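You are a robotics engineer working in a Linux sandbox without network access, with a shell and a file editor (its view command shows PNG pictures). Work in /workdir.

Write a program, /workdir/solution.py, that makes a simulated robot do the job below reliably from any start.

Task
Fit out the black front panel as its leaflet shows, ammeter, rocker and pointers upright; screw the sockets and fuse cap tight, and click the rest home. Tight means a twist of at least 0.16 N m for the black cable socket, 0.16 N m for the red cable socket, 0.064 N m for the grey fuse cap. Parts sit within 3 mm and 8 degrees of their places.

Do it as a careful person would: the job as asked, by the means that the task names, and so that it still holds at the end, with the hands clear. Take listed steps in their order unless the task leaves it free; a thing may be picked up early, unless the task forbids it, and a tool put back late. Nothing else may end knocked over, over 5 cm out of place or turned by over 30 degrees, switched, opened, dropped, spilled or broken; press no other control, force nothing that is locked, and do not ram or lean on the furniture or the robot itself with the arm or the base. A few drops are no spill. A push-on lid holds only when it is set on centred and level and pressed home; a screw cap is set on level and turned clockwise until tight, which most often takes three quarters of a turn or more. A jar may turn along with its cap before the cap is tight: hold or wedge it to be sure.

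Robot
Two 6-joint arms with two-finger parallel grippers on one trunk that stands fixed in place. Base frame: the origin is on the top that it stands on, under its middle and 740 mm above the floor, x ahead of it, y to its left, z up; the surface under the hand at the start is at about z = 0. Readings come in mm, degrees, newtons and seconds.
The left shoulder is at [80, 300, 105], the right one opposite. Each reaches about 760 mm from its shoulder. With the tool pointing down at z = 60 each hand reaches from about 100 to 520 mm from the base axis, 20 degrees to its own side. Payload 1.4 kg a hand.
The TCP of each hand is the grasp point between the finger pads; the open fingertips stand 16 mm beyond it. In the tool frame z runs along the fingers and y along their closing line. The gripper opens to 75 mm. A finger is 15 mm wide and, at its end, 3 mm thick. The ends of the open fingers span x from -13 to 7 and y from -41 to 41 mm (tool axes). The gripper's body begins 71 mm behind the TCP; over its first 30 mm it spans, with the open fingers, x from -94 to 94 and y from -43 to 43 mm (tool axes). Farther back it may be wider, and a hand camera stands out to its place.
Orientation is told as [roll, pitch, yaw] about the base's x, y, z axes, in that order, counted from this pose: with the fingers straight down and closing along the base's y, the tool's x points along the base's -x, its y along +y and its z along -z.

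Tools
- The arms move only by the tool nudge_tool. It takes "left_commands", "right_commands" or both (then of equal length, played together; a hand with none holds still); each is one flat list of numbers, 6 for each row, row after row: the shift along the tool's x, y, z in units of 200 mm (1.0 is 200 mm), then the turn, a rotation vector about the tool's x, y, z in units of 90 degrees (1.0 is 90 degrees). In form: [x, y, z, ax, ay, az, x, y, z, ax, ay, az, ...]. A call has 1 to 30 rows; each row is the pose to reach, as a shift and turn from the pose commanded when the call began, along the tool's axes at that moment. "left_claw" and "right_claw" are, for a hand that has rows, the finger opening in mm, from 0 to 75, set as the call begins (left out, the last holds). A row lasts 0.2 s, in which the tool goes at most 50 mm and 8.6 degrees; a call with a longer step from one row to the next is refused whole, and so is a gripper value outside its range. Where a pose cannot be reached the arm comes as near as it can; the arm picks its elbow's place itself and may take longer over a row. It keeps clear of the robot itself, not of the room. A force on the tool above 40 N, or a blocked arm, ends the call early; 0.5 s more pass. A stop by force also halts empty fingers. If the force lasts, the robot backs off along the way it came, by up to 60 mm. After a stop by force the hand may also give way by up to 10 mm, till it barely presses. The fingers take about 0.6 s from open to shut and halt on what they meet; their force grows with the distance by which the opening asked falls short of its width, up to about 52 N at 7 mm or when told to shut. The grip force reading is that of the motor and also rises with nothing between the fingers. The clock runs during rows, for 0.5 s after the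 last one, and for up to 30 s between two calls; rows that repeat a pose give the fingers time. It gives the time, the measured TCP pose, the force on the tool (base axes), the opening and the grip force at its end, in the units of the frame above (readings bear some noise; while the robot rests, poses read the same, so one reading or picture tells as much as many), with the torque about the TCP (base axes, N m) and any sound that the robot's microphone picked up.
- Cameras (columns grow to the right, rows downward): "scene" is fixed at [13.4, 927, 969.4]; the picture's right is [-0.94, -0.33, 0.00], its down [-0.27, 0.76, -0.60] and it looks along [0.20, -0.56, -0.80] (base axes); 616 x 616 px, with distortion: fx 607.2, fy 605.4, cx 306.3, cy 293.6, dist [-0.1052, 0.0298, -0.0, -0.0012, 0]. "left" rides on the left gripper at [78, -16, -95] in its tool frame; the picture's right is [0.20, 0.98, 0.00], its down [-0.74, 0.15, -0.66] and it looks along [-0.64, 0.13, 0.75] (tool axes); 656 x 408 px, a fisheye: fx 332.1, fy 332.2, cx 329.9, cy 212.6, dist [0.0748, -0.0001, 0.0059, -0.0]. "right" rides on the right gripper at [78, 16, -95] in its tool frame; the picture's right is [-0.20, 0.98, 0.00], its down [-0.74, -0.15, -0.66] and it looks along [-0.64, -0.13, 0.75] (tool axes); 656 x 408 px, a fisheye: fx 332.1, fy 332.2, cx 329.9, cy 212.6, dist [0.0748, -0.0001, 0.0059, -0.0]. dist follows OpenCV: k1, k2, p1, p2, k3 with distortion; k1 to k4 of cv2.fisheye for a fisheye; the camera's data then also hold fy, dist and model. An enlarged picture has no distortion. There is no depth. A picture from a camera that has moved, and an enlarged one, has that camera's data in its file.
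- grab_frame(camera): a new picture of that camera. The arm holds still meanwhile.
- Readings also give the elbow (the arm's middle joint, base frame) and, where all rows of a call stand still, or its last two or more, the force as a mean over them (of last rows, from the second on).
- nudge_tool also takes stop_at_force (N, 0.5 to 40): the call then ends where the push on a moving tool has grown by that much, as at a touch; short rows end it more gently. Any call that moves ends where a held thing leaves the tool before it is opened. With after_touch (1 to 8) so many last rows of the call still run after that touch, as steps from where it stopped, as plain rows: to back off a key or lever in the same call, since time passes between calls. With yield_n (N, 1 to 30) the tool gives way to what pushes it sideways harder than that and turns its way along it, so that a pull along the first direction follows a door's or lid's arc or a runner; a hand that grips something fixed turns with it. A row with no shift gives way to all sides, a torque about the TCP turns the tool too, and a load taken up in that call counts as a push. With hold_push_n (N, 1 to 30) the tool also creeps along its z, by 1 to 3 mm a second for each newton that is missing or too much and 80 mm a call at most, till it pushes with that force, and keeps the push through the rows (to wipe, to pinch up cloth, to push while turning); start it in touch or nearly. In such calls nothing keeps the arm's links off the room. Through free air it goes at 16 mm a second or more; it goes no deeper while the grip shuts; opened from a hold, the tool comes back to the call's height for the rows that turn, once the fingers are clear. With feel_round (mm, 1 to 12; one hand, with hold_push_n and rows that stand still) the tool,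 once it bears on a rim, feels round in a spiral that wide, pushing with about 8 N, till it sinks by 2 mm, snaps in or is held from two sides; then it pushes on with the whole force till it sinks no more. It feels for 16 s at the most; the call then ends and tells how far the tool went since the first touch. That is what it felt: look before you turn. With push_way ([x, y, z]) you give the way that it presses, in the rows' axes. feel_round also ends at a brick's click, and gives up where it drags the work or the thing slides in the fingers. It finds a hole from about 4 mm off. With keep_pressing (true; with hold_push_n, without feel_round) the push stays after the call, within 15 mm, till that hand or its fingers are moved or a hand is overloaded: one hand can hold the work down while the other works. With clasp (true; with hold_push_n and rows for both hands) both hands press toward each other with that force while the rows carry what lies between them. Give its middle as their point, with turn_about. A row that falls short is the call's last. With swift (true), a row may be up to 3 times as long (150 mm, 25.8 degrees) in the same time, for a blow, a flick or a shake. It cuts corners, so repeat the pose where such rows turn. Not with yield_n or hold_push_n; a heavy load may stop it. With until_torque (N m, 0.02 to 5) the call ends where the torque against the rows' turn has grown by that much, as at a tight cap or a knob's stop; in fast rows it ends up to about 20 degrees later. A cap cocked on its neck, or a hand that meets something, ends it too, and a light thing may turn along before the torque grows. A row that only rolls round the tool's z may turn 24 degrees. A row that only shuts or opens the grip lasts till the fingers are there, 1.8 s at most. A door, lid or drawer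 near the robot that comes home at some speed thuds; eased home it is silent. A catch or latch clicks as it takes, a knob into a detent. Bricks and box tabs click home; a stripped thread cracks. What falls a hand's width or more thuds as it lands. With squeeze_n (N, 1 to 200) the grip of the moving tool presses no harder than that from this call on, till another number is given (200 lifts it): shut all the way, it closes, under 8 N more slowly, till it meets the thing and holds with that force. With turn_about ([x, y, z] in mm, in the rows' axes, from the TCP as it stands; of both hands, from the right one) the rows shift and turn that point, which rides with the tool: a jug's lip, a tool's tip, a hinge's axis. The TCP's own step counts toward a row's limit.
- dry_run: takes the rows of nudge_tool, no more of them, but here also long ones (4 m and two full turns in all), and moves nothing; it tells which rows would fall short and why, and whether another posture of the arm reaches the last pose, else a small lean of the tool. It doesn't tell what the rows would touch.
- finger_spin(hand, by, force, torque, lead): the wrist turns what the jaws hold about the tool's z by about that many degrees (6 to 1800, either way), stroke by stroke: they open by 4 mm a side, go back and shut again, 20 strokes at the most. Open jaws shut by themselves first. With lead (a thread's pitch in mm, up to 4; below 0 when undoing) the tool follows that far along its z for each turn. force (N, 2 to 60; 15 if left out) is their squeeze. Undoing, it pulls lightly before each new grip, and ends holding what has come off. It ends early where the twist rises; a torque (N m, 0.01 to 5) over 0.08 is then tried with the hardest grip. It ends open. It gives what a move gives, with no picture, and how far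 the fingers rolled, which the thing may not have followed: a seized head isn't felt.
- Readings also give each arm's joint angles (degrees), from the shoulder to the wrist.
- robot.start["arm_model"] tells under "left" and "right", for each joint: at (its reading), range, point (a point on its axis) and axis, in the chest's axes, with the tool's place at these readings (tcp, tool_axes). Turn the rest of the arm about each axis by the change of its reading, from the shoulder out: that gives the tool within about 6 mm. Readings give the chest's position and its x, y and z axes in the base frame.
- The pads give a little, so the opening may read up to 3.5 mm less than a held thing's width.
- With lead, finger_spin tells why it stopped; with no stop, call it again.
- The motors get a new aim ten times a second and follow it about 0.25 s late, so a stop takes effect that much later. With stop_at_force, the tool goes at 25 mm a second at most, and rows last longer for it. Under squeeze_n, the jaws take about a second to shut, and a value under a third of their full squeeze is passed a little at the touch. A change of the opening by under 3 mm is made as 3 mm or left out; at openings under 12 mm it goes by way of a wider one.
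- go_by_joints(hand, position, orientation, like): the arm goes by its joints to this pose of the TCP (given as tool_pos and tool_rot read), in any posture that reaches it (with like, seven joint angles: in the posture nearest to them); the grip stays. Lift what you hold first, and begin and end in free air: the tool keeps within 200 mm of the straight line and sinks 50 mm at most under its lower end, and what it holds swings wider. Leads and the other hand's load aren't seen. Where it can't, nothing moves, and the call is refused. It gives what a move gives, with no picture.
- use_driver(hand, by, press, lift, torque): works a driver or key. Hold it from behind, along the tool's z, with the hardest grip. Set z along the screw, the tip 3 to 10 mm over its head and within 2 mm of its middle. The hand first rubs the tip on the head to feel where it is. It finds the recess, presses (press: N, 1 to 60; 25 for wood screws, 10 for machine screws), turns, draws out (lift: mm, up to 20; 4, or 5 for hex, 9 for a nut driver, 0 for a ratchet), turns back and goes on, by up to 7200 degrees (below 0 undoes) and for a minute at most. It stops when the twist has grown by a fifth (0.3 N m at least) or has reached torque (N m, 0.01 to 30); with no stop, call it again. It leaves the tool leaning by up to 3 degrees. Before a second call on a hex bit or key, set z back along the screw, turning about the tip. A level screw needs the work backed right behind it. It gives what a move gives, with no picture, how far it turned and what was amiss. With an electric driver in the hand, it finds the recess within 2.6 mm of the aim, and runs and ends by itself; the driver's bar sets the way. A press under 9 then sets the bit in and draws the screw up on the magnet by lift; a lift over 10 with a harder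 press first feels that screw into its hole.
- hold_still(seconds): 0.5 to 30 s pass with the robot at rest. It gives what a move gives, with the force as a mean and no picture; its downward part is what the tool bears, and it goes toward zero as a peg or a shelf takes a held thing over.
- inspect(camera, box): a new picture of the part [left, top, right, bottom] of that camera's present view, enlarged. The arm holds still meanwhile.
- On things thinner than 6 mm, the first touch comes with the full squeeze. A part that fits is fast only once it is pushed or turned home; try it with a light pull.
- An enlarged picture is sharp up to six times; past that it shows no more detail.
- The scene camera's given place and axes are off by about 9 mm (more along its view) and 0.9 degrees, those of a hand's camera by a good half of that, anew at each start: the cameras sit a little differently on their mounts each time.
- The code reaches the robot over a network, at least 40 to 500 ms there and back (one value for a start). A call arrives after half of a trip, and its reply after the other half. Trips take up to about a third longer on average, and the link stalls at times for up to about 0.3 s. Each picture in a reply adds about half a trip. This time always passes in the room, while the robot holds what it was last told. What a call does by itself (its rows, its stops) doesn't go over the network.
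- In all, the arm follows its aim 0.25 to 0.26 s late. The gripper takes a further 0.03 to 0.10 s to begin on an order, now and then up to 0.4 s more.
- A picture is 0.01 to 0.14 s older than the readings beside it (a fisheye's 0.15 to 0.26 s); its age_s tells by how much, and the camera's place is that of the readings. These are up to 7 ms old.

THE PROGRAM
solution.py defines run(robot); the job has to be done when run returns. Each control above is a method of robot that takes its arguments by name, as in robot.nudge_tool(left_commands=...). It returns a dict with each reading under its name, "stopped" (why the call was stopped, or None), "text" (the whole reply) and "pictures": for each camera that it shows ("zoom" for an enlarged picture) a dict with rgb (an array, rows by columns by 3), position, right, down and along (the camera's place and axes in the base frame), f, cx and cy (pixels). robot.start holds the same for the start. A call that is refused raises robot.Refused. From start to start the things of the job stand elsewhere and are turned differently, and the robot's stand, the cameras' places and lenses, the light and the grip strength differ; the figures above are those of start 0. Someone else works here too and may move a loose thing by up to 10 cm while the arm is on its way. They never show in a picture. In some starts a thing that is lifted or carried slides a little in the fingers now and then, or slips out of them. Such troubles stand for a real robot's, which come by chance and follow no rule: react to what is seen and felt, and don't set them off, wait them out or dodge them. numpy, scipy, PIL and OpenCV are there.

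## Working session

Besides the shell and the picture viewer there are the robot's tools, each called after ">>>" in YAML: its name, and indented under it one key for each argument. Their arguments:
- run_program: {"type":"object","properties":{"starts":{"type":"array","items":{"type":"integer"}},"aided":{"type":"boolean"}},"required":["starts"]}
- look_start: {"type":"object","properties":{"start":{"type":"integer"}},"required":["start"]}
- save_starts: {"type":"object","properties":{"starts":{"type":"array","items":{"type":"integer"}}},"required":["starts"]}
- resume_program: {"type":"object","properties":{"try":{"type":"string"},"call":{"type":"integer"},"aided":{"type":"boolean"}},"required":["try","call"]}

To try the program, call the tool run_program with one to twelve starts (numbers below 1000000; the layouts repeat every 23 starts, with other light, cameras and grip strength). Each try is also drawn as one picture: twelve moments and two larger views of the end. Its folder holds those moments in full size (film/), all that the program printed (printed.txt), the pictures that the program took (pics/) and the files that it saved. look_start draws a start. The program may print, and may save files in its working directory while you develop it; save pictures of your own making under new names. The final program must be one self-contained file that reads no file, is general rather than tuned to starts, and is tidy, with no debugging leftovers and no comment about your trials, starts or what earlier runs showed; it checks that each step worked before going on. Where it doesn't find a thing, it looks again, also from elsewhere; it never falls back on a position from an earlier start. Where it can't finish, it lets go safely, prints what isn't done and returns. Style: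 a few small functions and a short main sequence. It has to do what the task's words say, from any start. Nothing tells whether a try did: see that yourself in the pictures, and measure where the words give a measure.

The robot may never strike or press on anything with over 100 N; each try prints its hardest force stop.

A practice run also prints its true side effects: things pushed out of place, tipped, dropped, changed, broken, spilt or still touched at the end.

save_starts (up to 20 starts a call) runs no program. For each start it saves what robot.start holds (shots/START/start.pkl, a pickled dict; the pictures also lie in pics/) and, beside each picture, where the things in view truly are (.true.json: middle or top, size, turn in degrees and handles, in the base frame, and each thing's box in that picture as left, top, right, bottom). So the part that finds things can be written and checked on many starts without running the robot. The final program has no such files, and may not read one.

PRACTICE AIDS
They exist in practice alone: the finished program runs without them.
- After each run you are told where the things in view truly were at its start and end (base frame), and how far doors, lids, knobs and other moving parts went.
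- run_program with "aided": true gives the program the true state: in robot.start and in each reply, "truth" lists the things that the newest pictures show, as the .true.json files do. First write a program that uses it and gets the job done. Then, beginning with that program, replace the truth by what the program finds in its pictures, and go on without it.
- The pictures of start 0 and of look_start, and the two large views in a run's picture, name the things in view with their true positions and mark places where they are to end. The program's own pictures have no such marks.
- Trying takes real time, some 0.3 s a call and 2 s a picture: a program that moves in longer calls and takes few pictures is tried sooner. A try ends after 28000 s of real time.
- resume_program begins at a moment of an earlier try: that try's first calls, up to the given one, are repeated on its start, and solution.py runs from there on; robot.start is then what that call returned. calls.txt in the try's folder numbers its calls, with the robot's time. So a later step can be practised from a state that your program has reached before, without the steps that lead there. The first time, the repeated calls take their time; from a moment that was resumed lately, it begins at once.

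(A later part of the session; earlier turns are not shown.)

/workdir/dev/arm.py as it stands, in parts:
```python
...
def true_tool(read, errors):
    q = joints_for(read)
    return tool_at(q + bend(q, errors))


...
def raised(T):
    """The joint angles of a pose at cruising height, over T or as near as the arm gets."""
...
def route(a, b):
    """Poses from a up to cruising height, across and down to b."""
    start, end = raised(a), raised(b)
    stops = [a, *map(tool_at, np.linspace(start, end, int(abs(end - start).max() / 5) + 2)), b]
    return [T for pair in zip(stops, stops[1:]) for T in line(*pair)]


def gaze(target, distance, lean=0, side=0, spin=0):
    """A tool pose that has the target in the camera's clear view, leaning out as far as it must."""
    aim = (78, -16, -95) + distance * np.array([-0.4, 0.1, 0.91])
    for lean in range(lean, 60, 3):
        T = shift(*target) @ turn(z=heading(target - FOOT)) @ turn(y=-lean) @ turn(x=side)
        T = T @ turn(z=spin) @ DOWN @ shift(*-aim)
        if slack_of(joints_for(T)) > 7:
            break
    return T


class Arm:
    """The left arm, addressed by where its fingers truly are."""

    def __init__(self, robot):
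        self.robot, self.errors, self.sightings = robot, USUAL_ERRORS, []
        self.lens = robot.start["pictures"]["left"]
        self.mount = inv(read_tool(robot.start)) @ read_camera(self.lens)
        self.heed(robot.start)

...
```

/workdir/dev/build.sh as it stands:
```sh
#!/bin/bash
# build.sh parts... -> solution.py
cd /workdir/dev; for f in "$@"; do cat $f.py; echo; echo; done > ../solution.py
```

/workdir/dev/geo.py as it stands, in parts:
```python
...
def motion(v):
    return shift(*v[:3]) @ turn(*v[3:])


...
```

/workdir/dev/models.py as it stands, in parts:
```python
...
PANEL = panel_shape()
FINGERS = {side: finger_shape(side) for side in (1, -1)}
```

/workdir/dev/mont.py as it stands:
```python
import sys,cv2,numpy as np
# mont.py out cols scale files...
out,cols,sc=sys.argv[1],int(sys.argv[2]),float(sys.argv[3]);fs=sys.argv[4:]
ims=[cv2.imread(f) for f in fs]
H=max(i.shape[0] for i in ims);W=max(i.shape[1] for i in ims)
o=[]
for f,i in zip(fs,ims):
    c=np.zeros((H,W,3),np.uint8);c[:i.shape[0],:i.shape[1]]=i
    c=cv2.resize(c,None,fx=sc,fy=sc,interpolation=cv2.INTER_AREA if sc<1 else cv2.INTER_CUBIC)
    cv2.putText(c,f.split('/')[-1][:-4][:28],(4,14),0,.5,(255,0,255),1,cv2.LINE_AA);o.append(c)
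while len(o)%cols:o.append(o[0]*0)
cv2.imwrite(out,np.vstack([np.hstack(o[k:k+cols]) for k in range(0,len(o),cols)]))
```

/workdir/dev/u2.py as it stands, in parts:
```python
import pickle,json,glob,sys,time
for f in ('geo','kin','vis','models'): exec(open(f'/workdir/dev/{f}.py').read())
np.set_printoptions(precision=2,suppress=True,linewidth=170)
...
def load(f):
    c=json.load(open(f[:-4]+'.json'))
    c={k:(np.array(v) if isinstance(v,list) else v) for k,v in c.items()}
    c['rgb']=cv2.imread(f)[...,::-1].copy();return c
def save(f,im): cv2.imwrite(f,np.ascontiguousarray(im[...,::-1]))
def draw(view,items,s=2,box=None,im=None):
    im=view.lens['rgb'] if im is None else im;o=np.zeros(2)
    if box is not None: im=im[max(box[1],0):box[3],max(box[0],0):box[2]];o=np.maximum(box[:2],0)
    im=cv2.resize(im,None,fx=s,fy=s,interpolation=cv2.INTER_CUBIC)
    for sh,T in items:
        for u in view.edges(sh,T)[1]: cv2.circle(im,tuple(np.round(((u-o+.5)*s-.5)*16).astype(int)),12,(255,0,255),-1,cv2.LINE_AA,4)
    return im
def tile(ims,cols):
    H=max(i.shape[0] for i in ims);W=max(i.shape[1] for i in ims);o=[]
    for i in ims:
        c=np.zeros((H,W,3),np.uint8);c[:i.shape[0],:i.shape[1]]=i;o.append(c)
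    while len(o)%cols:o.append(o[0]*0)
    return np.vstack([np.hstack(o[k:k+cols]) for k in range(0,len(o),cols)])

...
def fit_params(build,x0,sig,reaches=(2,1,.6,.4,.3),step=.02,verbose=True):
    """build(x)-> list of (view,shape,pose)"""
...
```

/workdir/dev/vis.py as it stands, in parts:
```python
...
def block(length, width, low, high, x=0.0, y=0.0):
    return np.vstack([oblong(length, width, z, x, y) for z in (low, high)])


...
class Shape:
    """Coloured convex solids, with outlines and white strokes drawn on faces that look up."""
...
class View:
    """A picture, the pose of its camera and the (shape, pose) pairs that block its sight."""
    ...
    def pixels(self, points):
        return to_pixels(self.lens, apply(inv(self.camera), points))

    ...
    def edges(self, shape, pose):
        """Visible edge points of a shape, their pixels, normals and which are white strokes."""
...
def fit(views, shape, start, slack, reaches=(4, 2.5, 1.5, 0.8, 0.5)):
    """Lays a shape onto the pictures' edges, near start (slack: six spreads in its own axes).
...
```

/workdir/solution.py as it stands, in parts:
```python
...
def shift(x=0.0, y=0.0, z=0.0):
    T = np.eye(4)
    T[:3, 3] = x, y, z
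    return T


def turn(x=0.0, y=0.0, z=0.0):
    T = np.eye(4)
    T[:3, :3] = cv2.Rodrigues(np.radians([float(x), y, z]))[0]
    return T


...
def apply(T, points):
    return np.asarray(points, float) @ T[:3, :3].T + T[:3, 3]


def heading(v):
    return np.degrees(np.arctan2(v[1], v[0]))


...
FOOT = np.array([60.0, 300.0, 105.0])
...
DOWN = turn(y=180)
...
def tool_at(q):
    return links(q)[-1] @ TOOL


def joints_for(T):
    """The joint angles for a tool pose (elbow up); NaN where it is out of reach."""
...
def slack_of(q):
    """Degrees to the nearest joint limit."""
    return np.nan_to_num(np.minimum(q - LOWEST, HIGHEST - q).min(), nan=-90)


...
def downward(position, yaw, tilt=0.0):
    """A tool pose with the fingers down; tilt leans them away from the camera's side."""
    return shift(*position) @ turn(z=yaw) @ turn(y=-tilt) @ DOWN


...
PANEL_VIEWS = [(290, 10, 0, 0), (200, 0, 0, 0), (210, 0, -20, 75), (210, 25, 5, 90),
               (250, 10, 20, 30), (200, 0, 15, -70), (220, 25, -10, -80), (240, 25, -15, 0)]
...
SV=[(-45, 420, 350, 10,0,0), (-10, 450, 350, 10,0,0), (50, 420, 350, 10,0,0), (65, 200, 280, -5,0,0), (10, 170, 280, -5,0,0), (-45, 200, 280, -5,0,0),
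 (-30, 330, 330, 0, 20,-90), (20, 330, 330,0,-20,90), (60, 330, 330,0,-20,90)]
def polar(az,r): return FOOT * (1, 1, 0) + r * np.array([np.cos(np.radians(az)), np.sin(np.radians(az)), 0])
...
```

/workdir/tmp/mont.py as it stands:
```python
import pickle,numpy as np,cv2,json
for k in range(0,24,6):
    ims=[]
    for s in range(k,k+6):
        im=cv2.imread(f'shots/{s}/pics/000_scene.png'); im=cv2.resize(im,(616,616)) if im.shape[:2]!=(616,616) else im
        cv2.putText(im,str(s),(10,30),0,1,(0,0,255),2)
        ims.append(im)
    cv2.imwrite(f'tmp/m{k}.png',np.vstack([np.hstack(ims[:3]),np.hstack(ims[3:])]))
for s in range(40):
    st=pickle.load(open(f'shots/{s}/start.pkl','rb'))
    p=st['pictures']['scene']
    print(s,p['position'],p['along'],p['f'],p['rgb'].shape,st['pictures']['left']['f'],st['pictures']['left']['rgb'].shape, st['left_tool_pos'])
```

```bash
cd /workdir; python3 - <<'E'
s=open('dev/arm.py').read()
a=s.index('def gaze');b=s.index('class Arm')
s=s[:a]+'''def gaze(target, distance, lean=0, side=0, spin=0):
    """A tool pose with the target in the camera's clear view, nearer or leaning more if need be."""
    for nearer, more in np.ndindex(12, 8):
        T = shift(*target) @ turn(z=heading(target - FOOT)) @ turn(y=-lean - 3 * more)
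        aim = (78, -16, -95) + max(distance - 12 * nearer, 170) * np.array([-0.4, 0.1, 0.91])
        T = T @ turn(x=side) @ turn(z=spin) @ DOWN @ shift(*-aim)
        if slack_of(joints_for(T)) > 5 and joints_for(T)[1] > -48:
            return T
    return tool_at(raised(downward(target, heading(target - FOOT))))


'''+s[b:]
open('dev/arm.py','w').write(s)
E
dev/build.sh geo kin vis models arm panel tail e6
cat > tmp/c1.py <<'E'
import os;os.chdir('/workdir/tmp')
exec(open('/workdir/solution.py').read())
def low(T): return apply(T,[(94,0,-71),(-94,43,-71),(-94,-43,-71),(0,40,16),(0,-40,16)])[:,2].min().round()
for c in [(275,290),(330,400)]:
    m=np.array([*c,52.]);last=None
    for st in PANEL_VIEWS:
        T=gaze(m,*st);print(c,T[:3,3].round(),joints_for(T).round(),slack_of(joints_for(T)).round(),low(T),apply(T,(78,-16,-95)).round(), last is not None and (len(route(last,T)),min(map(low,route(last,T)))));last=T
for az, r, *st in SV:
    T=gaze(polar(az,r),*st);print(T[:3,3].round(),joints_for(T).round(),low(T),apply(T,(78,-16,-95)).round(),len(route(last,T)),min(map(low,route(last,T))));last=T
E
python3 tmp/c1.py
```

```text
(275, 290) [185. 282. 186.] [  9. -39. 116.  82.  92.   6.] 6.0 171.0 [ 76. 271. 245.] False
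(275, 290) [273. 286. 139.] [  4.  -3. 105.  79.  90.   1.] 9.0 123.0 [194. 274. 234.] (8, np.float64(123.0))
(275, 290) [275. 316. 145.] [-27.  -3. 108.  82.  71.  44.] 6.0 124.0 [262. 275. 261.] (20, np.float64(117.0))
(275, 290) [239. 277. 140.] [ -5. -45. 133.  67.  92.  83.] 21.0 109.0 [212. 192. 227.] (12, np.float64(109.0))
(275, 290) [214. 230. 156.] [ 40. -24. 117.  83. 119.  70.] 5.0 139.0 [129. 152. 200.] (19, np.float64(109.0))
(275, 290) [270. 268. 136.] [ 28.  -3. 109.  81. 104. -44.] 7.0 117.0 [230. 311. 245.] (25, np.float64(117.0))
(275, 290) [226. 319. 141.] [ -5. -46. 131.  71.  77. -87.] 17.0 111.0 [170. 411. 202.] (12, np.float64(110.0))
(275, 290) [209. 317. 154.] [-27. -33. 122.  76.  65. -29.] 12.0 131.0 [ 98. 332. 208.] (17, np.float64(111.0))
(330, 400) [257. 359. 204.] [-17. -16. 100.  81.  91.   4.] 7.0 189.0 [167. 309. 274.] False
(330, 400) [330. 396. 139.] [-20.  13.  87.  80.  90.   1.] 8.0 123.0 [262. 353. 234.] (8, np.float64(123.0))
(330, 400) [319. 424. 145.] [-43.  11.  94.  81.  70.  51.] 7.0 124.0 [324. 381. 261.] (22, np.float64(117.0))
(330, 400) [302. 374. 140.] [-25. -27. 126.  56.  93.  86.] 32.0 109.0 [310. 286. 227.] (10, np.float64(109.0))
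(330, 400) [314. 327. 164.] [  2.  -2.  97.  80. 113.  53.] 8.0 142.0 [273. 224. 220.] (16, np.float64(109.0))
(330, 400) [333. 378. 136.] [ -1.  11.  94.  80. 104. -50.] 8.0 117.0 [280. 402. 245.] (23, np.float64(117.0))
(330, 400) [274. 408. 141.] [-25. -29. 126.  59.  78. -84.] 29.0 111.0 [186. 471. 202.] (11, np.float64(111.0))
(330, 400) [258. 399. 154.] [-40. -20. 116.  65.  68. -19.] 23.0 131.0 [151. 369. 208.] (16, np.float64(111.0))
[265.  68. 204.] [48.  9. 76. 82. 91.  3.] 188.0 [185. 125. 279.] 20 131.0
[381. 224. 198.] [13. 10. 77. 78. 91.  3.] 182.0 [278. 226. 268.] 10 182.0
[273. 525. 204.] [-47.   9.  76.  82.  91.   3.] 188.0 [223. 440. 279.] 14 182.0
[136. 435. 157.] [-61. -19. 112.  83.  90.   4.] 141.0 [115. 352. 246.] 9 141.0
[161. 306. 148.] [ -4. -39. 124.  83.  91.   6.] 132.0 [ 68. 273. 223.] 16 132.0
[161. 182. 157.] [ 49. -19. 112.  83.  90.   4.] 141.0 [ 90. 230. 246.] 15 132.0
[274. 154. 200.] [ 58.  -5.  99.  82. 115. -60.] 175.0 [255. 212. 308.] 16 140.0
[327. 418. 209.] [-45.   2.  91.  83.  66.  64.] 184.0 [328. 375. 325.] 52 152.0
[189. 562. 209.] [-85.   2.  91.  83.  66.  64.] 184.0 [217. 529. 325.] 11 184.0
```

>>> run_program:
  starts: [0,8,19]
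  aided: true

```text
start 0: the program ran to its end; ended at 86 s after 38 calls; force stops 0; side effects: none; picture: runs/013_start0/film.png
truly, at the start (base frame, mm): panel fuse middle [250.0, 160.0, 19.0], turned 104.0 degrees; ammeter middle [388.0, 633.0, 18.0], turned -103.0 degrees; mains rocker middle [363.0, 223.0, 17.0], turned -92.0 degrees; green lamp lens middle [132.0, 339.0, 8.0], turned 52.0 degrees; yellow lamp lens middle [454.0, 132.0, 8.0], turned 40.0 degrees; black cable socket middle [409.0, 738.0, 17.0], turned -79.0 degrees; red cable socket middle [100.0, 463.0, 17.0], turned 90.0 degrees; grey fuse cap middle [166.0, 605.0, 10.0], turned -132.0 degrees; red pointer knob middle [278.0, 700.0, 11.0], turned -130.0 degrees; blue pointer knob middle [426.0, 283.0, 11.0], turned -34.0 degrees; red scrap tray middle [300.0, -340.0, 15.0], turned -90.0 degrees; red guard knob middle [220.0, -235.0, 9.0], turned 180.0 degrees; panel leaflet middle [568.0, 458.0, 133.0], turned -93.0 degrees; drive leaflet middle [579.0, -125.0, 133.0], turned -90.0 degrees; worn drive roller middle [410.0, 45.0, 6.0], turned -90.0 degrees; yellow roller knob middle [340.0, 45.0, 9.0], turned 180.0 degrees
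truly, at the end (base frame, mm): panel fuse middle [250.0, 160.0, 19.0], turned 104.0 degrees; ammeter middle [388.0, 633.0, 18.0], turned -103.0 degrees; mains rocker middle [363.0, 223.0, 17.0], turned -92.0 degrees; green lamp lens middle [132.0, 339.0, 8.0], turned 52.0 degrees; yellow lamp lens middle [454.0, 132.0, 8.0], turned 40.0 degrees; black cable socket middle [409.0, 738.0, 17.0], turned -79.0 degrees; red cable socket middle [100.0, 463.0, 17.0], turned 90.0 degrees; grey fuse cap middle [166.0, 605.0, 10.0], turned -132.0 degrees; red pointer knob middle [278.0, 700.0, 11.0], turned -130.0 degrees; blue pointer knob middle [426.0, 283.0, 11.0], turned -34.0 degrees; red scrap tray middle [300.0, -340.0, 15.0], turned -90.0 degrees; red guard knob middle [220.0, -235.0, 9.0], turned 180.0 degrees; drive leaflet middle [579.0, -125.0, 133.0], turned -90.0 degrees; clear roller guard middle [215.0, -115.0, 6.0], turned -90.0 degrees; worn drive roller middle [410.0, 45.0, 6.0], turned -90.0 degrees; yellow roller knob middle [340.0, 45.0, 9.0], turned 180.0 degrees

start 8: the program ran to its end; ended at 88 s after 38 calls; force stops 0; side effects: none; picture: runs/013_start8/film.png
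truly, at the start (base frame, mm): panel fuse middle [458.0, 63.0, 19.0], turned 156.0 degrees; ammeter middle [315.0, 441.0, 18.0], turned -176.0 degrees; mains rocker middle [380.0, -15.0, 12.0], turned -166.0 degrees; green lamp lens middle [178.0, 100.0, 8.0], turned 131.0 degrees; yellow lamp lens middle [367.0, 167.0, 8.0], turned 161.0 degrees; black cable socket middle [217.0, 256.0, 17.0], turned 36.0 degrees; red cable socket middle [595.0, 26.0, 17.0], turned -66.0 degrees; grey fuse cap middle [213.0, 394.0, 10.0], turned -83.0 degrees; red pointer knob middle [213.0, 481.0, 11.0], turned 169.0 degrees; blue pointer knob middle [503.0, 13.0, 11.0], turned -162.0 degrees; clear roller guard middle [265.0, -265.0, 6.0], turned -90.0 degrees; red guard knob middle [270.0, -385.0, 9.0], turned 180.0 degrees; yellow roller knob middle [390.0, -105.0, 9.0], turned 180.0 degrees; drive leaflet middle [629.0, -275.0, 133.0], turned -90.0 degrees; red scrap tray middle [350.0, -490.0, 15.0], turned -90.0 degrees; worn drive roller middle [460.0, -105.0, 6.0], turned -90.0 degrees
truly, at the end (base frame, mm): panel fuse middle [458.0, 63.0, 19.0], turned 156.0 degrees; ammeter middle [315.0, 441.0, 18.0], turned -176.0 degrees; mains rocker middle [380.0, -15.0, 12.0], turned -166.0 degrees; green lamp lens middle [178.0, 100.0, 8.0], turned 131.0 degrees; yellow lamp lens middle [367.0, 167.0, 8.0], turned 161.0 degrees; black cable socket middle [217.0, 256.0, 17.0], turned 36.0 degrees; red cable socket middle [595.0, 26.0, 17.0], turned -66.0 degrees; grey fuse cap middle [213.0, 394.0, 10.0], turned -83.0 degrees; red pointer knob middle [213.0, 481.0, 11.0], turned 169.0 degrees; blue pointer knob middle [503.0, 13.0, 11.0], turned -162.0 degrees; clear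 roller guard middle [265.0, -265.0, 6.0], turned -90.0 degrees; red guard knob middle [270.0, -385.0, 9.0], turned 180.0 degrees; yellow roller knob middle [390.0, -105.0, 9.0], turned 180.0 degrees; drive leaflet middle [629.0, -275.0, 133.0], turned -90.0 degrees; red scrap tray middle [350.0, -490.0, 15.0], turned -90.0 degrees; worn drive roller middle [460.0, -105.0, 6.0], turned -90.0 degrees

start 19: the program ran to its end; ended at 99 s after 48 calls; force stops 0; side effects: none; picture: runs/013_start19/film.png
truly, at the start (base frame, mm): panel fuse middle [478.0, 211.0, 19.0], turned -51.0 degrees; ammeter middle [383.0, 631.0, 18.0], turned -96.0 degrees; mains rocker middle [373.0, 142.0, 12.0], turned 64.0 degrees; green lamp lens middle [444.0, 155.0, 8.0], turned 115.0 degrees; yellow lamp lens middle [485.0, 566.0, 8.0], turned 70.0 degrees; black cable socket middle [150.0, 333.0, 17.0], turned -102.0 degrees; red cable socket middle [174.0, 435.0, 17.0], turned 42.0 degrees; grey fuse cap middle [218.0, 576.0, 10.0], turned -144.0 degrees; red pointer knob middle [277.0, 656.0, 11.0], turned -79.0 degrees; blue pointer knob middle [187.0, 273.0, 11.0], turned 89.0 degrees; red scrap tray middle [350.0, -390.0, 15.0], turned -90.0 degrees; red guard knob middle [270.0, -285.0, 9.0], turned 180.0 degrees; clear roller guard middle [265.0, -165.0, 6.0], turned -90.0 degrees; drive leaflet middle [629.0, -175.0, 133.0], turned -90.0 degrees; yellow roller knob middle [390.0, -5.0, 9.0], turned 180.0 degrees; worn drive roller middle [460.0, -5.0, 6.0], turned -90.0 degrees
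truly, at the end (base frame, mm): panel fuse middle [478.0, 211.0, 19.0], turned -51.0 degrees; ammeter middle [383.0, 631.0, 18.0], turned -96.0 degrees; mains rocker middle [373.0, 142.0, 12.0], turned 64.0 degrees; green lamp lens middle [444.0, 155.0, 8.0], turned 115.0 degrees; yellow lamp lens middle [485.0, 566.0, 8.0], turned 70.0 degrees; black cable socket middle [150.0, 333.0, 17.0], turned -102.0 degrees; red cable socket middle [174.0, 435.0, 17.0], turned 42.0 degrees; grey fuse cap middle [218.0, 576.0, 10.0], turned -144.0 degrees; red pointer knob middle [277.0, 656.0, 11.0], turned -79.0 degrees; blue pointer knob middle [187.0, 273.0, 11.0], turned 89.0 degrees; red scrap tray middle [350.0, -390.0, 15.0], turned -90.0 degrees; red guard knob middle [270.0, -285.0, 9.0], turned 180.0 degrees; clear roller guard middle [265.0, -165.0, 6.0], turned -90.0 degrees; drive leaflet middle [643.0, -179.0, 133.0], turned -94.0 degrees; yellow roller knob middle [390.0, -5.0, 9.0], turned 180.0 degrees; worn drive roller middle [460.0, -5.0, 6.0], turned -90.0 degrees
```

```bash
cd /workdir; for s in 0 8 19; do grep -E 'panel|PANEL' runs/013_start$s/log.txt | cut -c1-220; tail -1 runs/013_start$s/log.txt | cut -c1-100; done; ls runs/013_start0 runs/013_start0/pics | head -40; grep -v panel runs/013_start0/log.txt | head -8 | cut -c1-200
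```

```text
[    8] panel [336.91 438.68  51.45  -1.61  -0.01  -1.9 ] 0.71 8
[   18] panel [335.51 452.64  48.41  -0.56  -0.5   -1.72] 0.82 0
[   29] panel [322.37 455.64  52.17   0.44   0.19   0.94] 0.86 0
[   37] panel [322.06 454.13  51.05   0.44   0.4    0.52] 0.68 2
[   45] panel [323.41 455.73  51.2    0.57   0.2    0.49] 0.74 0
[   55] panel [321.27 455.11  51.74   0.71   0.15   0.56] 0.79 0
[   64] panel [322.9  454.39  52.21   0.76  -0.09   0.59] 0.71 1
[   75] panel [323.18 456.08  52.07   0.47   0.2    0.84] 0.73 0
[   75] PANEL [322.8  455.47  51.87   0.46   0.18   0.72] [ 0.   -0.21 -0.34  0.15  2.36  1.99  0.01  0.03  0.51  0.47  6.87 -6.02 -2.14  0.2   0.27  0.13]
[  173] #38 grab_frame
[   11] panel [379.52 302.54  44.42  -0.42   0.98   0.56] 0.67 8
[   19] panel [385.61 299.68  47.2   -0.11  -0.01   0.61] 0.92 0
[   28] panel [374.66 297.86  53.29  -0.16   0.17   0.33] 0.92 0
[   35] panel [374.66 298.86  52.55  -0.29   0.01  -0.04] 0.8 0
[   48] panel [374.04 299.8   51.38  -0.33   0.2   -0.1 ] 0.75 0
[   61] panel [373.   301.07  51.79  -0.03   0.41   0.16] 0.82 0
[   70] panel [373.61 300.77  51.85   0.01   0.4    0.19] 0.73 0
[   81] panel [373.49 301.33  52.06  -0.02   0.51   0.23] 0.74 0
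[   81] PANEL [373.22 300.4   51.73  -0.07   0.51   0.06] [ 0.   -0.08 -0.31  0.37  0.22 -0.66  0.02  0.03  0.42  0.28  0.82 -0.67 -8.28 -0.3  -0.14 -0.11]
[  176] #38 grab_frame
[   11] panel [696.23  16.53  49.14   0.22  -0.4   -4.6 ] 0.23 8
[   22] panel [713.16  50.37  59.67   0.31  -2.67  -5.6 ] 0.29 8
[   28] panel [688.99  36.64  68.88   1.75  10.33  -5.07] 0.25 8
[   38] panel [605.67 364.11  60.8  -11.43  -0.46  -8.78] 0.13 8
[   49] panel [671.91 595.61  46.22   0.45  -6.48  -4.45] 0.17 8
[   59] panel [374.36 413.46  36.41   1.21   0.31  -5.28] 0.86 0
[   70] panel [378.14 381.9   52.98   2.02   0.23  -5.05] 0.72 0
[   77] panel [370.58 394.71  51.76  -0.15   0.34   0.08] 0.7 2
[   84] panel [370.57 391.98  51.51  -0.2    0.26  -0.49] 0.79 0
[   91] panel [369.29 394.88  51.87   0.02   0.33   0.02] 0.88 0
[  100] panel [371.21 395.6   52.22   0.4    0.32   0.14] 0.92 0
[  108] panel [371.49 395.38  51.81   0.38   0.23  -0.13] 0.84 0
[  118] panel [371.65 394.75  51.05  -0.02   0.12  -0.18] 0.78 0
[  118] PANEL [370.53 395.43  51.43   0.19   0.41  -0.06] [ -0.    -0.31  -0.16   1.09  -0.54   5.15   0.04   0.03   0.52   0.3    1.67  -0.11 -15.29  -0.18   0.3    0.16]
[  210] #48 grab_frame
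runs/013_start0:
cal.pkl
calls.txt
film
film.png
log.txt
pics
printed.txt
recs.pkl
solution.py

runs/013_start0/pics:
000_left.json
000_left.png
000_right.json
000_right.png
000_scene.json
000_scene.png
002_left.json
002_left.png
005_left.json
005_left.png
008_left.json
008_left.png
010_left.json
010_left.png
013_left.json
013_left.png
016_left.json
016_left.png
018_left.json
018_left.png
021_left.json
021_left.png
024_left.json
024_left.png
025_zoom.json
025_zoom.png
027_left.json
027_left.png
[    4] #1 nudge_ 12 {'left_claw': 75} t 3.1 [259.0, 359.3, 206.5] F [1.0, 0.0, 1.0] Tz -0.02 w 75.1 0.1 
[    8] #2 grab_frame
[   14] #3 nudge_ 11 {'left_claw': 75} t 7.2 [337.3, 439.3, 141.8] F [-0.5, -0.9, -1.1] Tz -0.01 w 75.1 0.1 
[   18] #4 grab_frame
[   25] #5 nudge_ 23 {'left_claw': 75} t 13.3 [314.0, 474.3, 146.0] F [0.6, -1.2, -0.6] Tz 0.01 w 75.1 0.0 
[   29] #6 grab_frame
[   34] #7 nudge_ 11 {'left_claw': 75} t 16.9 [303.5, 418.2, 141.6] F [0.4, 1.6, 0.9] Tz -0.05 w 75.1 0.0 
[   36] #8 grab_frame
```

```bash
cd /workdir; for s in 0 8 19; do stat -c '%y %n' runs/013_start$s/{solution.py,log.txt,film.png,pics/002_left.png}; done; stat -c '%y %n' solution.py; ls runs/013_start19/pics/*left.png | wc -l; python3 dev/mont.py tmp/a.png 3 0.8 $(ls runs/013_start19/pics/*left.png | sed -n '2,7p') runs/013_start8/pics/002_left.png runs/013_start0/pics/002_left.png runs/013_start0/pics/005_left.png
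```

```text
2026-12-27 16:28:04.789033516 +0000 runs/013_start0/solution.py
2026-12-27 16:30:59.187257629 +0000 runs/013_start0/log.txt
1970-01-01 00:00:00.000000000 +0000 runs/013_start0/film.png
1970-01-01 00:00:00.000000000 +0000 runs/013_start0/pics/002_left.png
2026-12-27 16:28:01.362458250 +0000 runs/013_start8/solution.py
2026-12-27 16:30:58.443257594 +0000 runs/013_start8/log.txt
1970-01-01 00:00:00.000000000 +0000 runs/013_start8/film.png
1970-01-01 00:00:00.000000000 +0000 runs/013_start8/pics/002_left.png
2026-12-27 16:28:02.730090498 +0000 runs/013_start19/solution.py
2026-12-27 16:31:33.695259279 +0000 runs/013_start19/log.txt
1970-01-01 00:00:00.000000000 +0000 runs/013_start19/film.png
1970-01-01 00:00:00.000000000 +0000 runs/013_start19/pics/002_left.png
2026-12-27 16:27:07.222819176 +0000 solution.py
23
```

View /workdir/tmp/a.png

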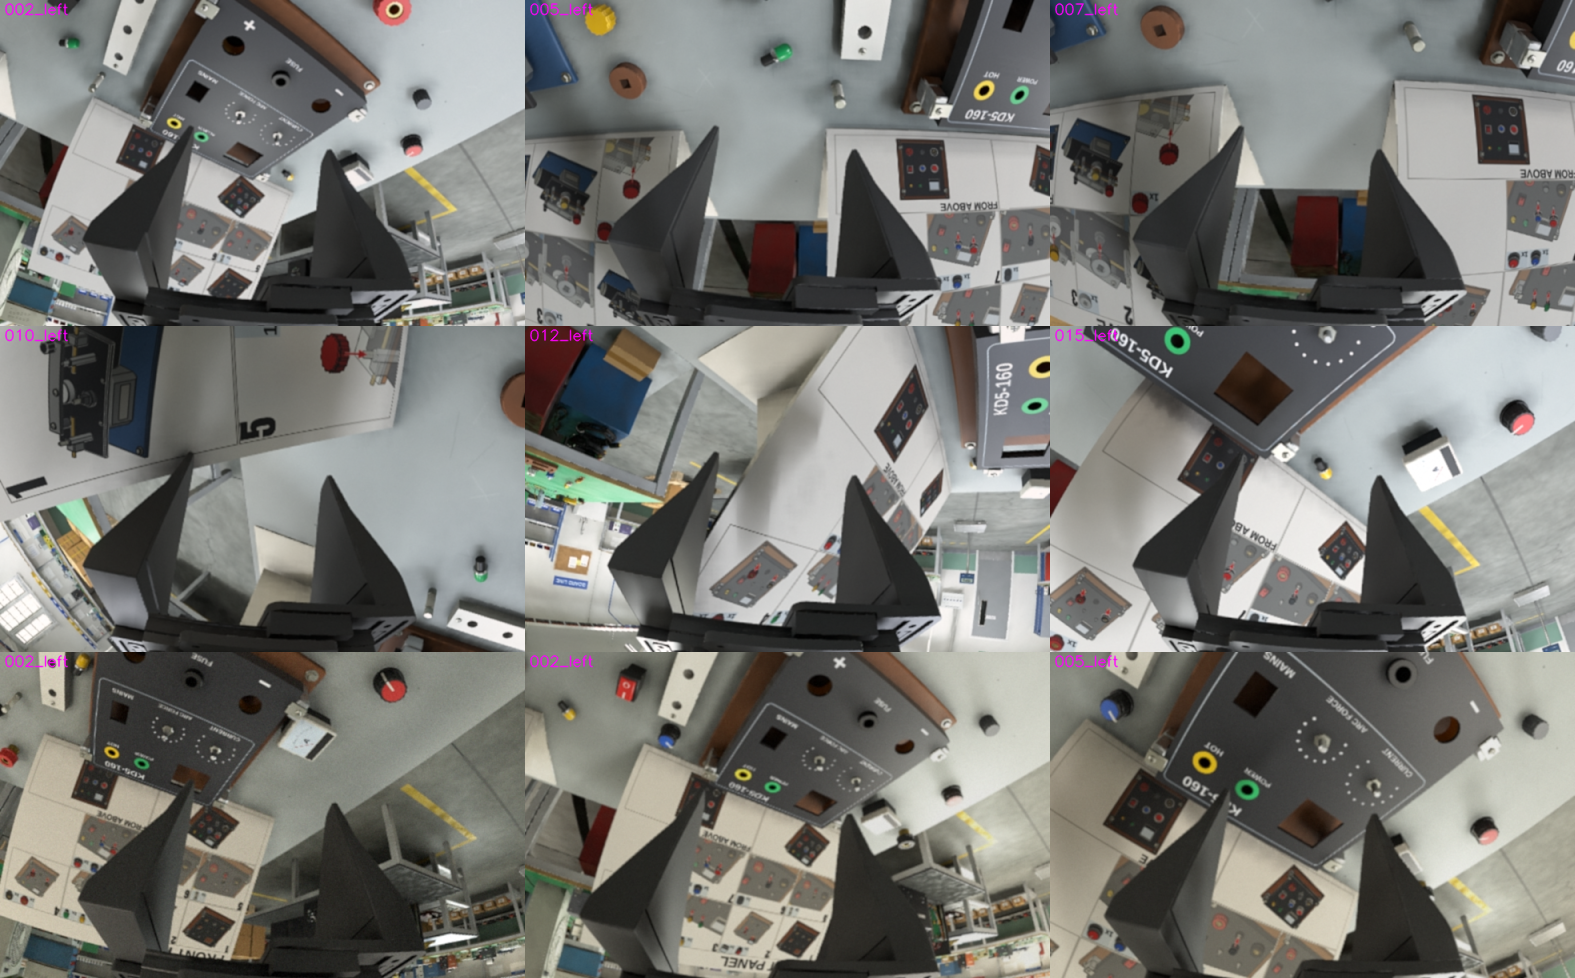

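```bash
cd /workdir; python3 dev/mont.py tmp/a.png 3 0.85 $(ls runs/013_start8/pics/*left.png | tail -9);  python3 dev/mont.py tmp/b.png 3 0.85 $(ls runs/013_start{8,0}/pics/*zoom.png)
```

```text
(no output)
```

View /workdir/tmp/a.png

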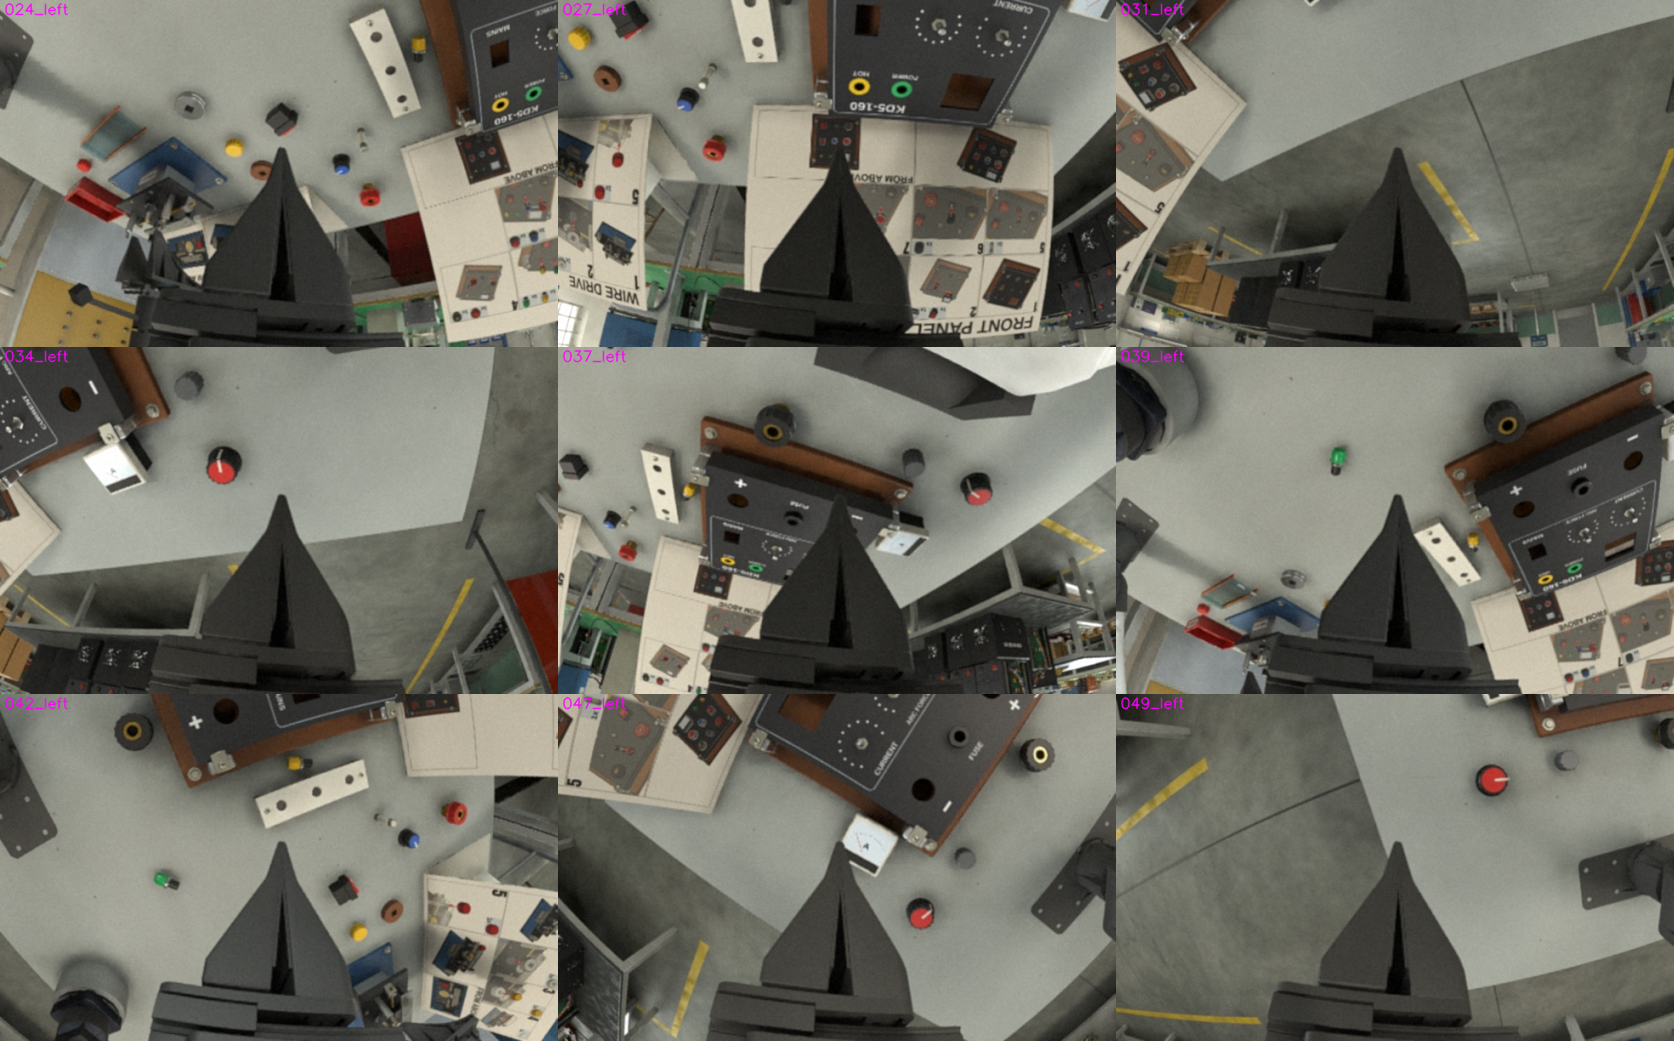

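View /workdir/tmp/b.png

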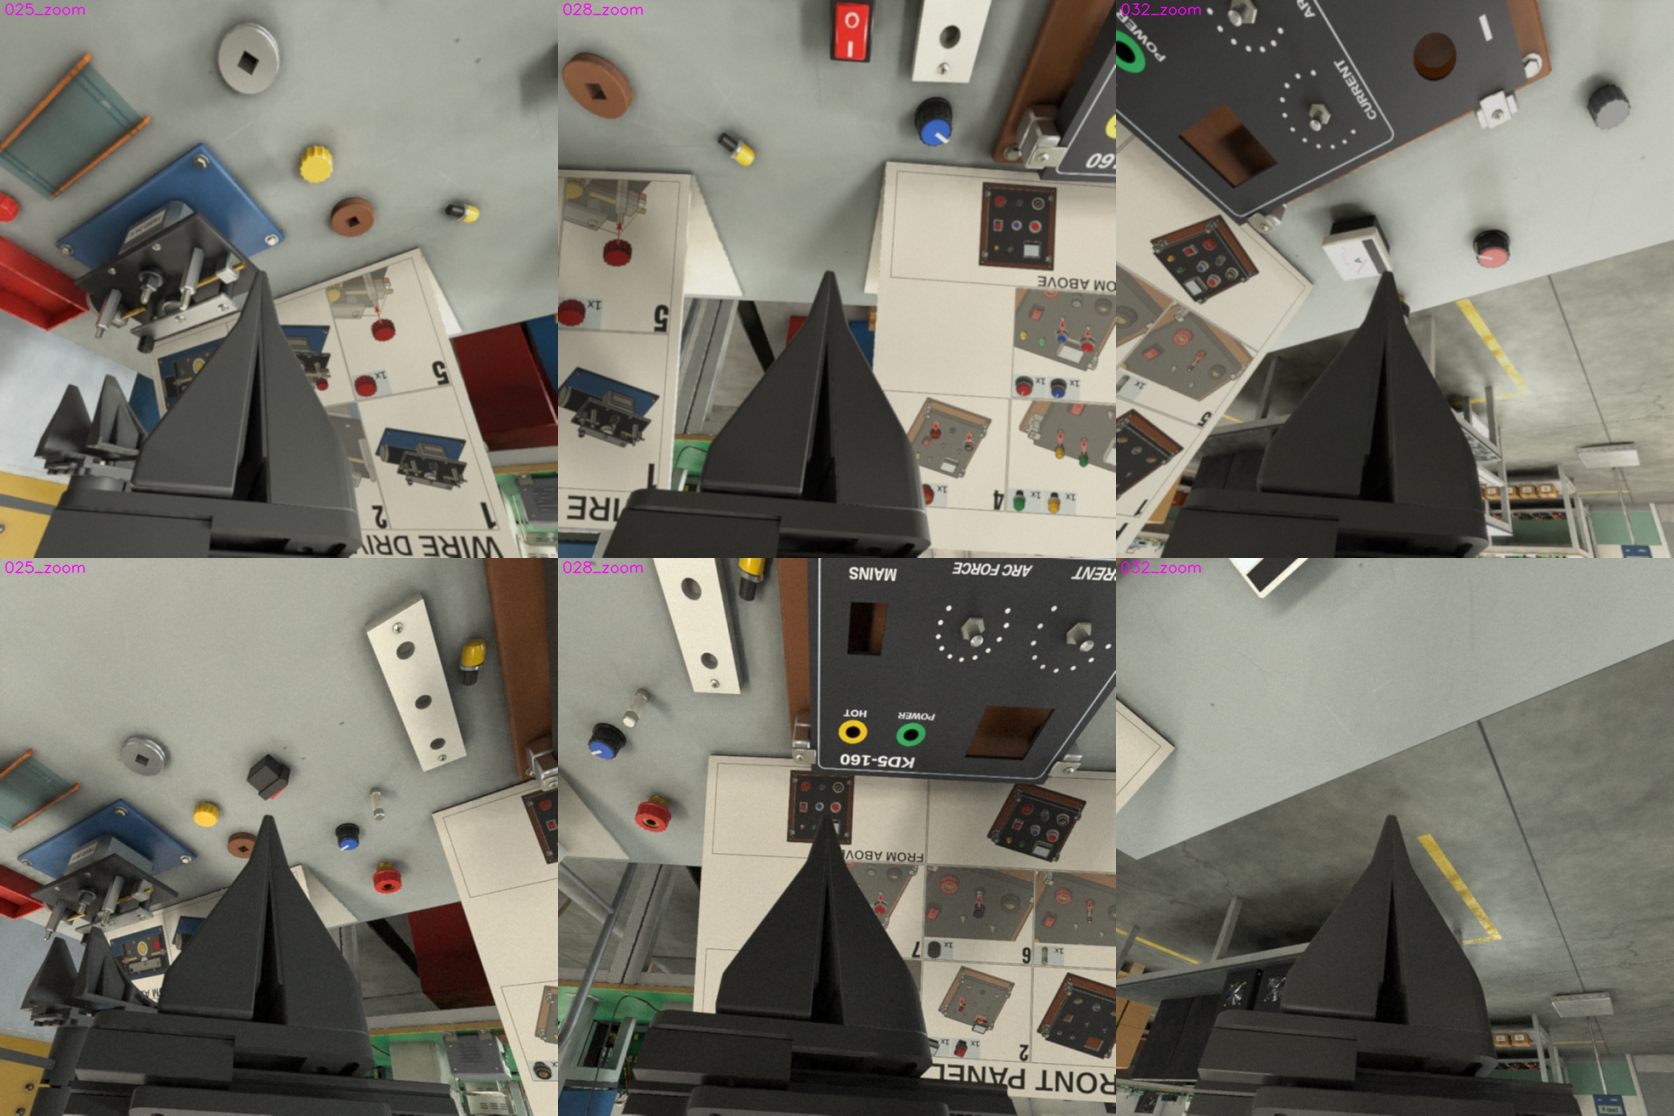

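```bash
cd /workdir; cat >> dev/u2.py <<'E'
for f in ('arm','panel'): exec(open(f'/workdir/dev/{f}.py').read())
def note(*a): print(*a)
def views_of(run,final=True):
    """Views of a run, with the last calibration."""
    recs=pickle.load(open(f'/workdir/runs/{run}/recs.pkl','rb'))
    files=[f for f in sorted(glob.glob(f'/workdir/runs/{run}/pics/*.png')) if not f.split('/')[-1].startswith('000')]
    V=[];E=recs[-1]['errors']
    for r,f in zip(recs,files):
        lens=dict(r['lens'],rgb=cv2.imread(f)[...,::-1].copy())
        cam,pose=r['camera'],r['pose']
        if final:
            M=inv(pose)@cam@inv(motion(r['errors'][10:]));pose=true_tool(r['read'],E);cam=pose@M@motion(E[10:])
        v=View(lens,cam,[(FINGERS[s],pose@shift(y=s*r['width']/2)) for s in FINGERS]);v.tag=r['tag'];v.n=r['n'];v.pose=pose;v.file=f;v.width=r['width'];V.append(v)
    return V
def rect(v,P,z,xr,yr,s=2):
    xs=np.arange(xr[1],xr[0],-1/s);ys=np.arange(yr[1],yr[0],-1/s)
    c=apply(P,np.stack(np.meshgrid(xs,ys,[z],indexing='ij'),-1).reshape(-1,3))
    u=v.pixels(c).reshape(len(xs),-1,2).astype(np.float32)
    im=cv2.remap(v.lens['rgb'],u[...,0],u[...,1],cv2.INTER_CUBIC)
    for x in range(-1000,1000,50):
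        i=int((xr[1]-x)*s);j=int((yr[1]-x)*s)
        if 0<=i<im.shape[0]: im[i,::4]=(255,0,255);cv2.putText(im,str(x),(0,i),0,.35,(255,255,0))
        if 0<=j<im.shape[1]: im[::4,j]=(255,0,255);cv2.putText(im,str(x),(j,10),0,.35,(255,255,0))
    return im
E
python3 - <<'E'
exec(open('/workdir/dev/u2.py').read())
ims=[]
for run in ('013_start8','013_start0','013_start19'):
    V=views_of(run);P=pickle.load(open(f'runs/{run}/cal.pkl','rb'))[0]
    for k in (-3,-2): ims.append(rect(V[k],P,-40,(-200,180),(-260,160),1.5))
save('tmp/a.png',tile([ims[i] for i in (0,2,4,1,3,5)],3))
E
```

```text
(no output)
```

View /workdir/tmp/a.png

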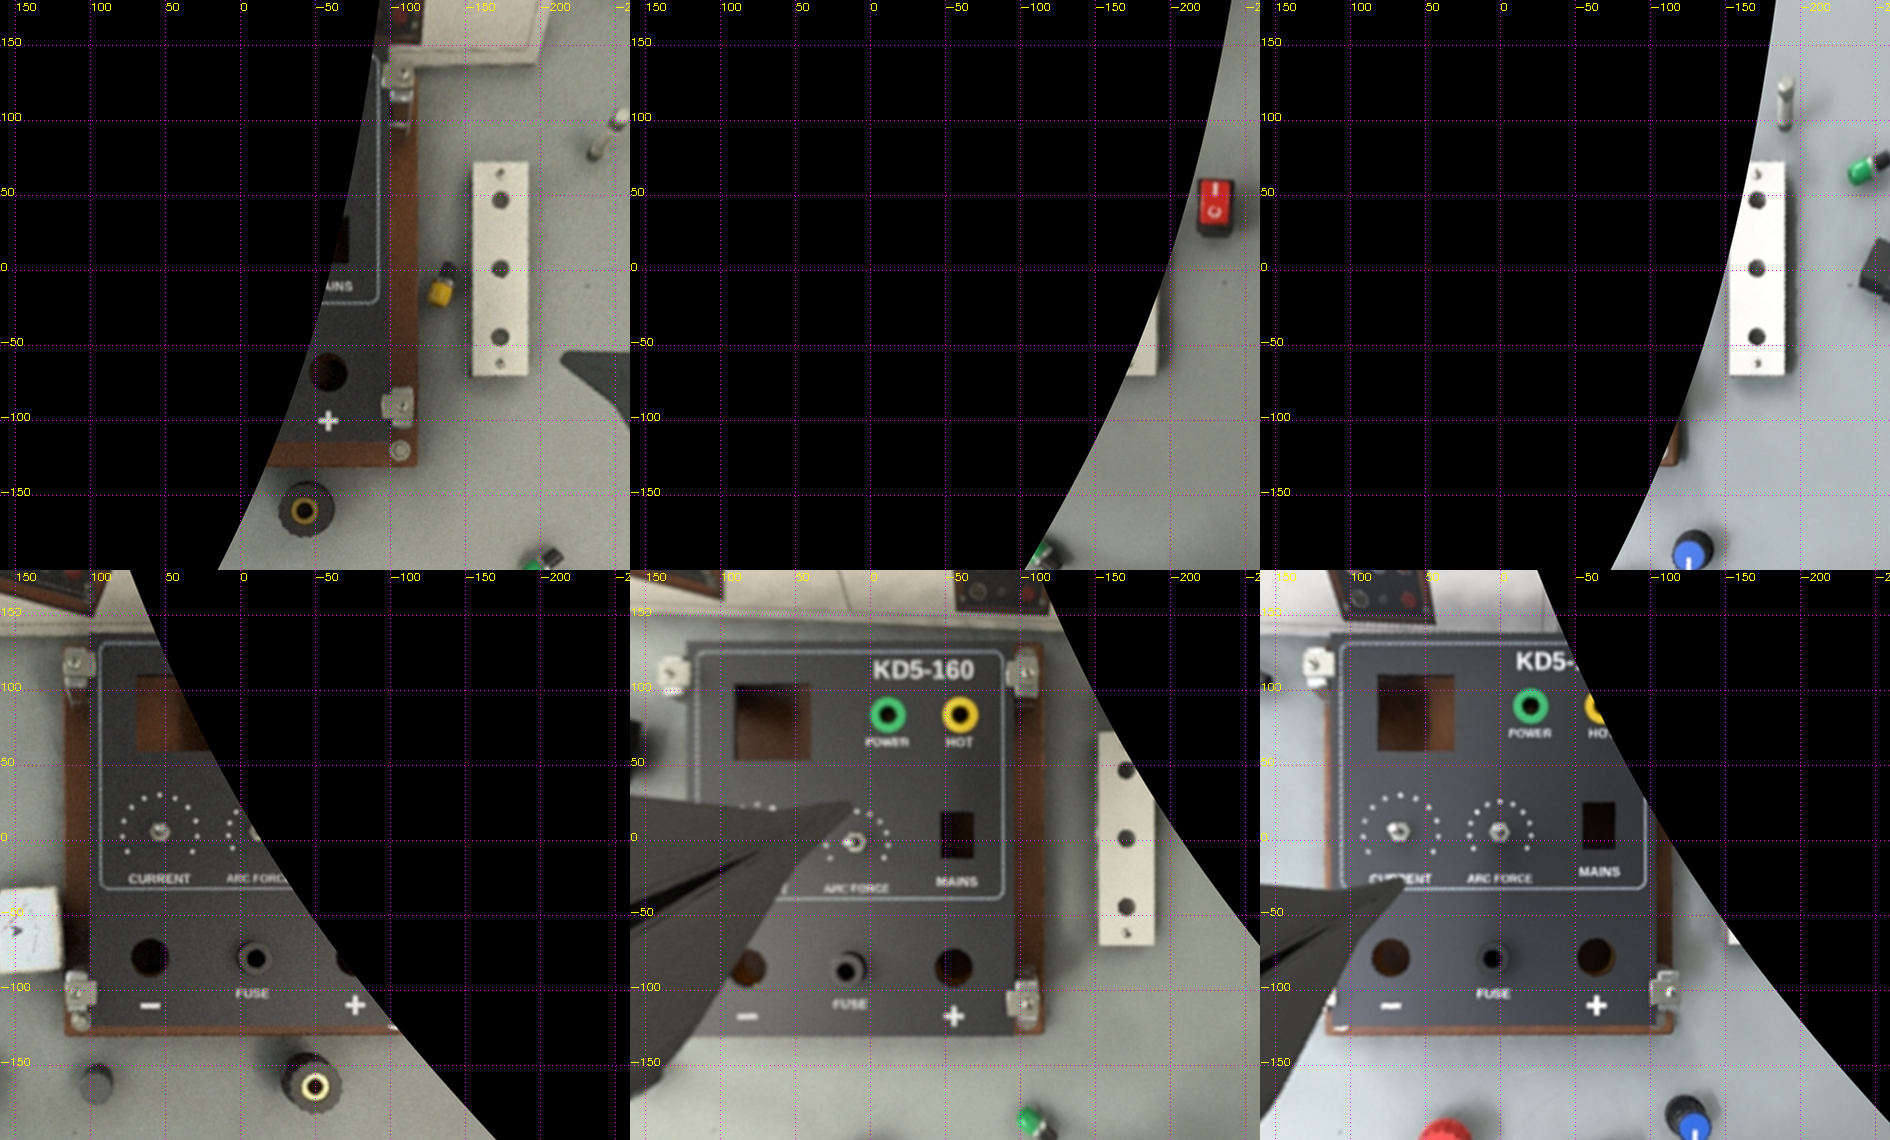

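```bash
cd /workdir; cat > tmp/f1.py <<'E'
exec(open('/workdir/dev/u2.py').read())
D=[]
for run in ('013_start8','013_start0'):
    V=views_of(run);P=pickle.load(open(f'runs/{run}/cal.pkl','rb'))[0]
    for v in V:
        Q,q=fit([v],PANEL,P,(3,3,3,1,1,1),(2,1,.5,.5));n=len(v.edges(PANEL,Q)[0])
        if q>.65 and n>180: D.append((v,Q))
print(len(D))
def shape(x):
    L,W,zb,zt,rl,rw,rz,ry,side,cx,cy,cl,cw,cz=x
    s=[('a',block(230,190,-side,0)),('b',block(L,W,zt,zb)),('c',block(rl,rw,zt,rz,0,ry))]
    s+=[('d',block(cl,cw,zb,cz,i*cx,j*cy)) for i in (1,-1) for j in (1,-1)]
    return Shape(s,step=4)
def build(x):
    sh=shape(x);return [(v,sh,Q) for v,Q in D]
x=fit_params(build,[260,230,-42,-52,140,36,-36,-170,20,95,102,18,14,3],[5]*14,(3,2,1.5,1,.6));print(x)
save('tmp/a.png',tile([draw(v,[(shape(x),Q)],1.3) for v,Q in D[1:14:3]+D[-1:]],2))
E
time python3 tmp/f1.py
```

```text
27
support 0.68 sd [0.04 0.04 0.04 0.02 0.09 0.04 0.04 0.03 0.06 0.03 0.02 0.06 0.05 0.05]
[ 261.67  231.12  -39.92  -48.01  140.85   36.78  -36.14 -169.84   19.87   95.13  102.35   20.25   13.83    1.5 ]
real	0m6.431s
user	0m6.469s
sys	0m0.168s
```

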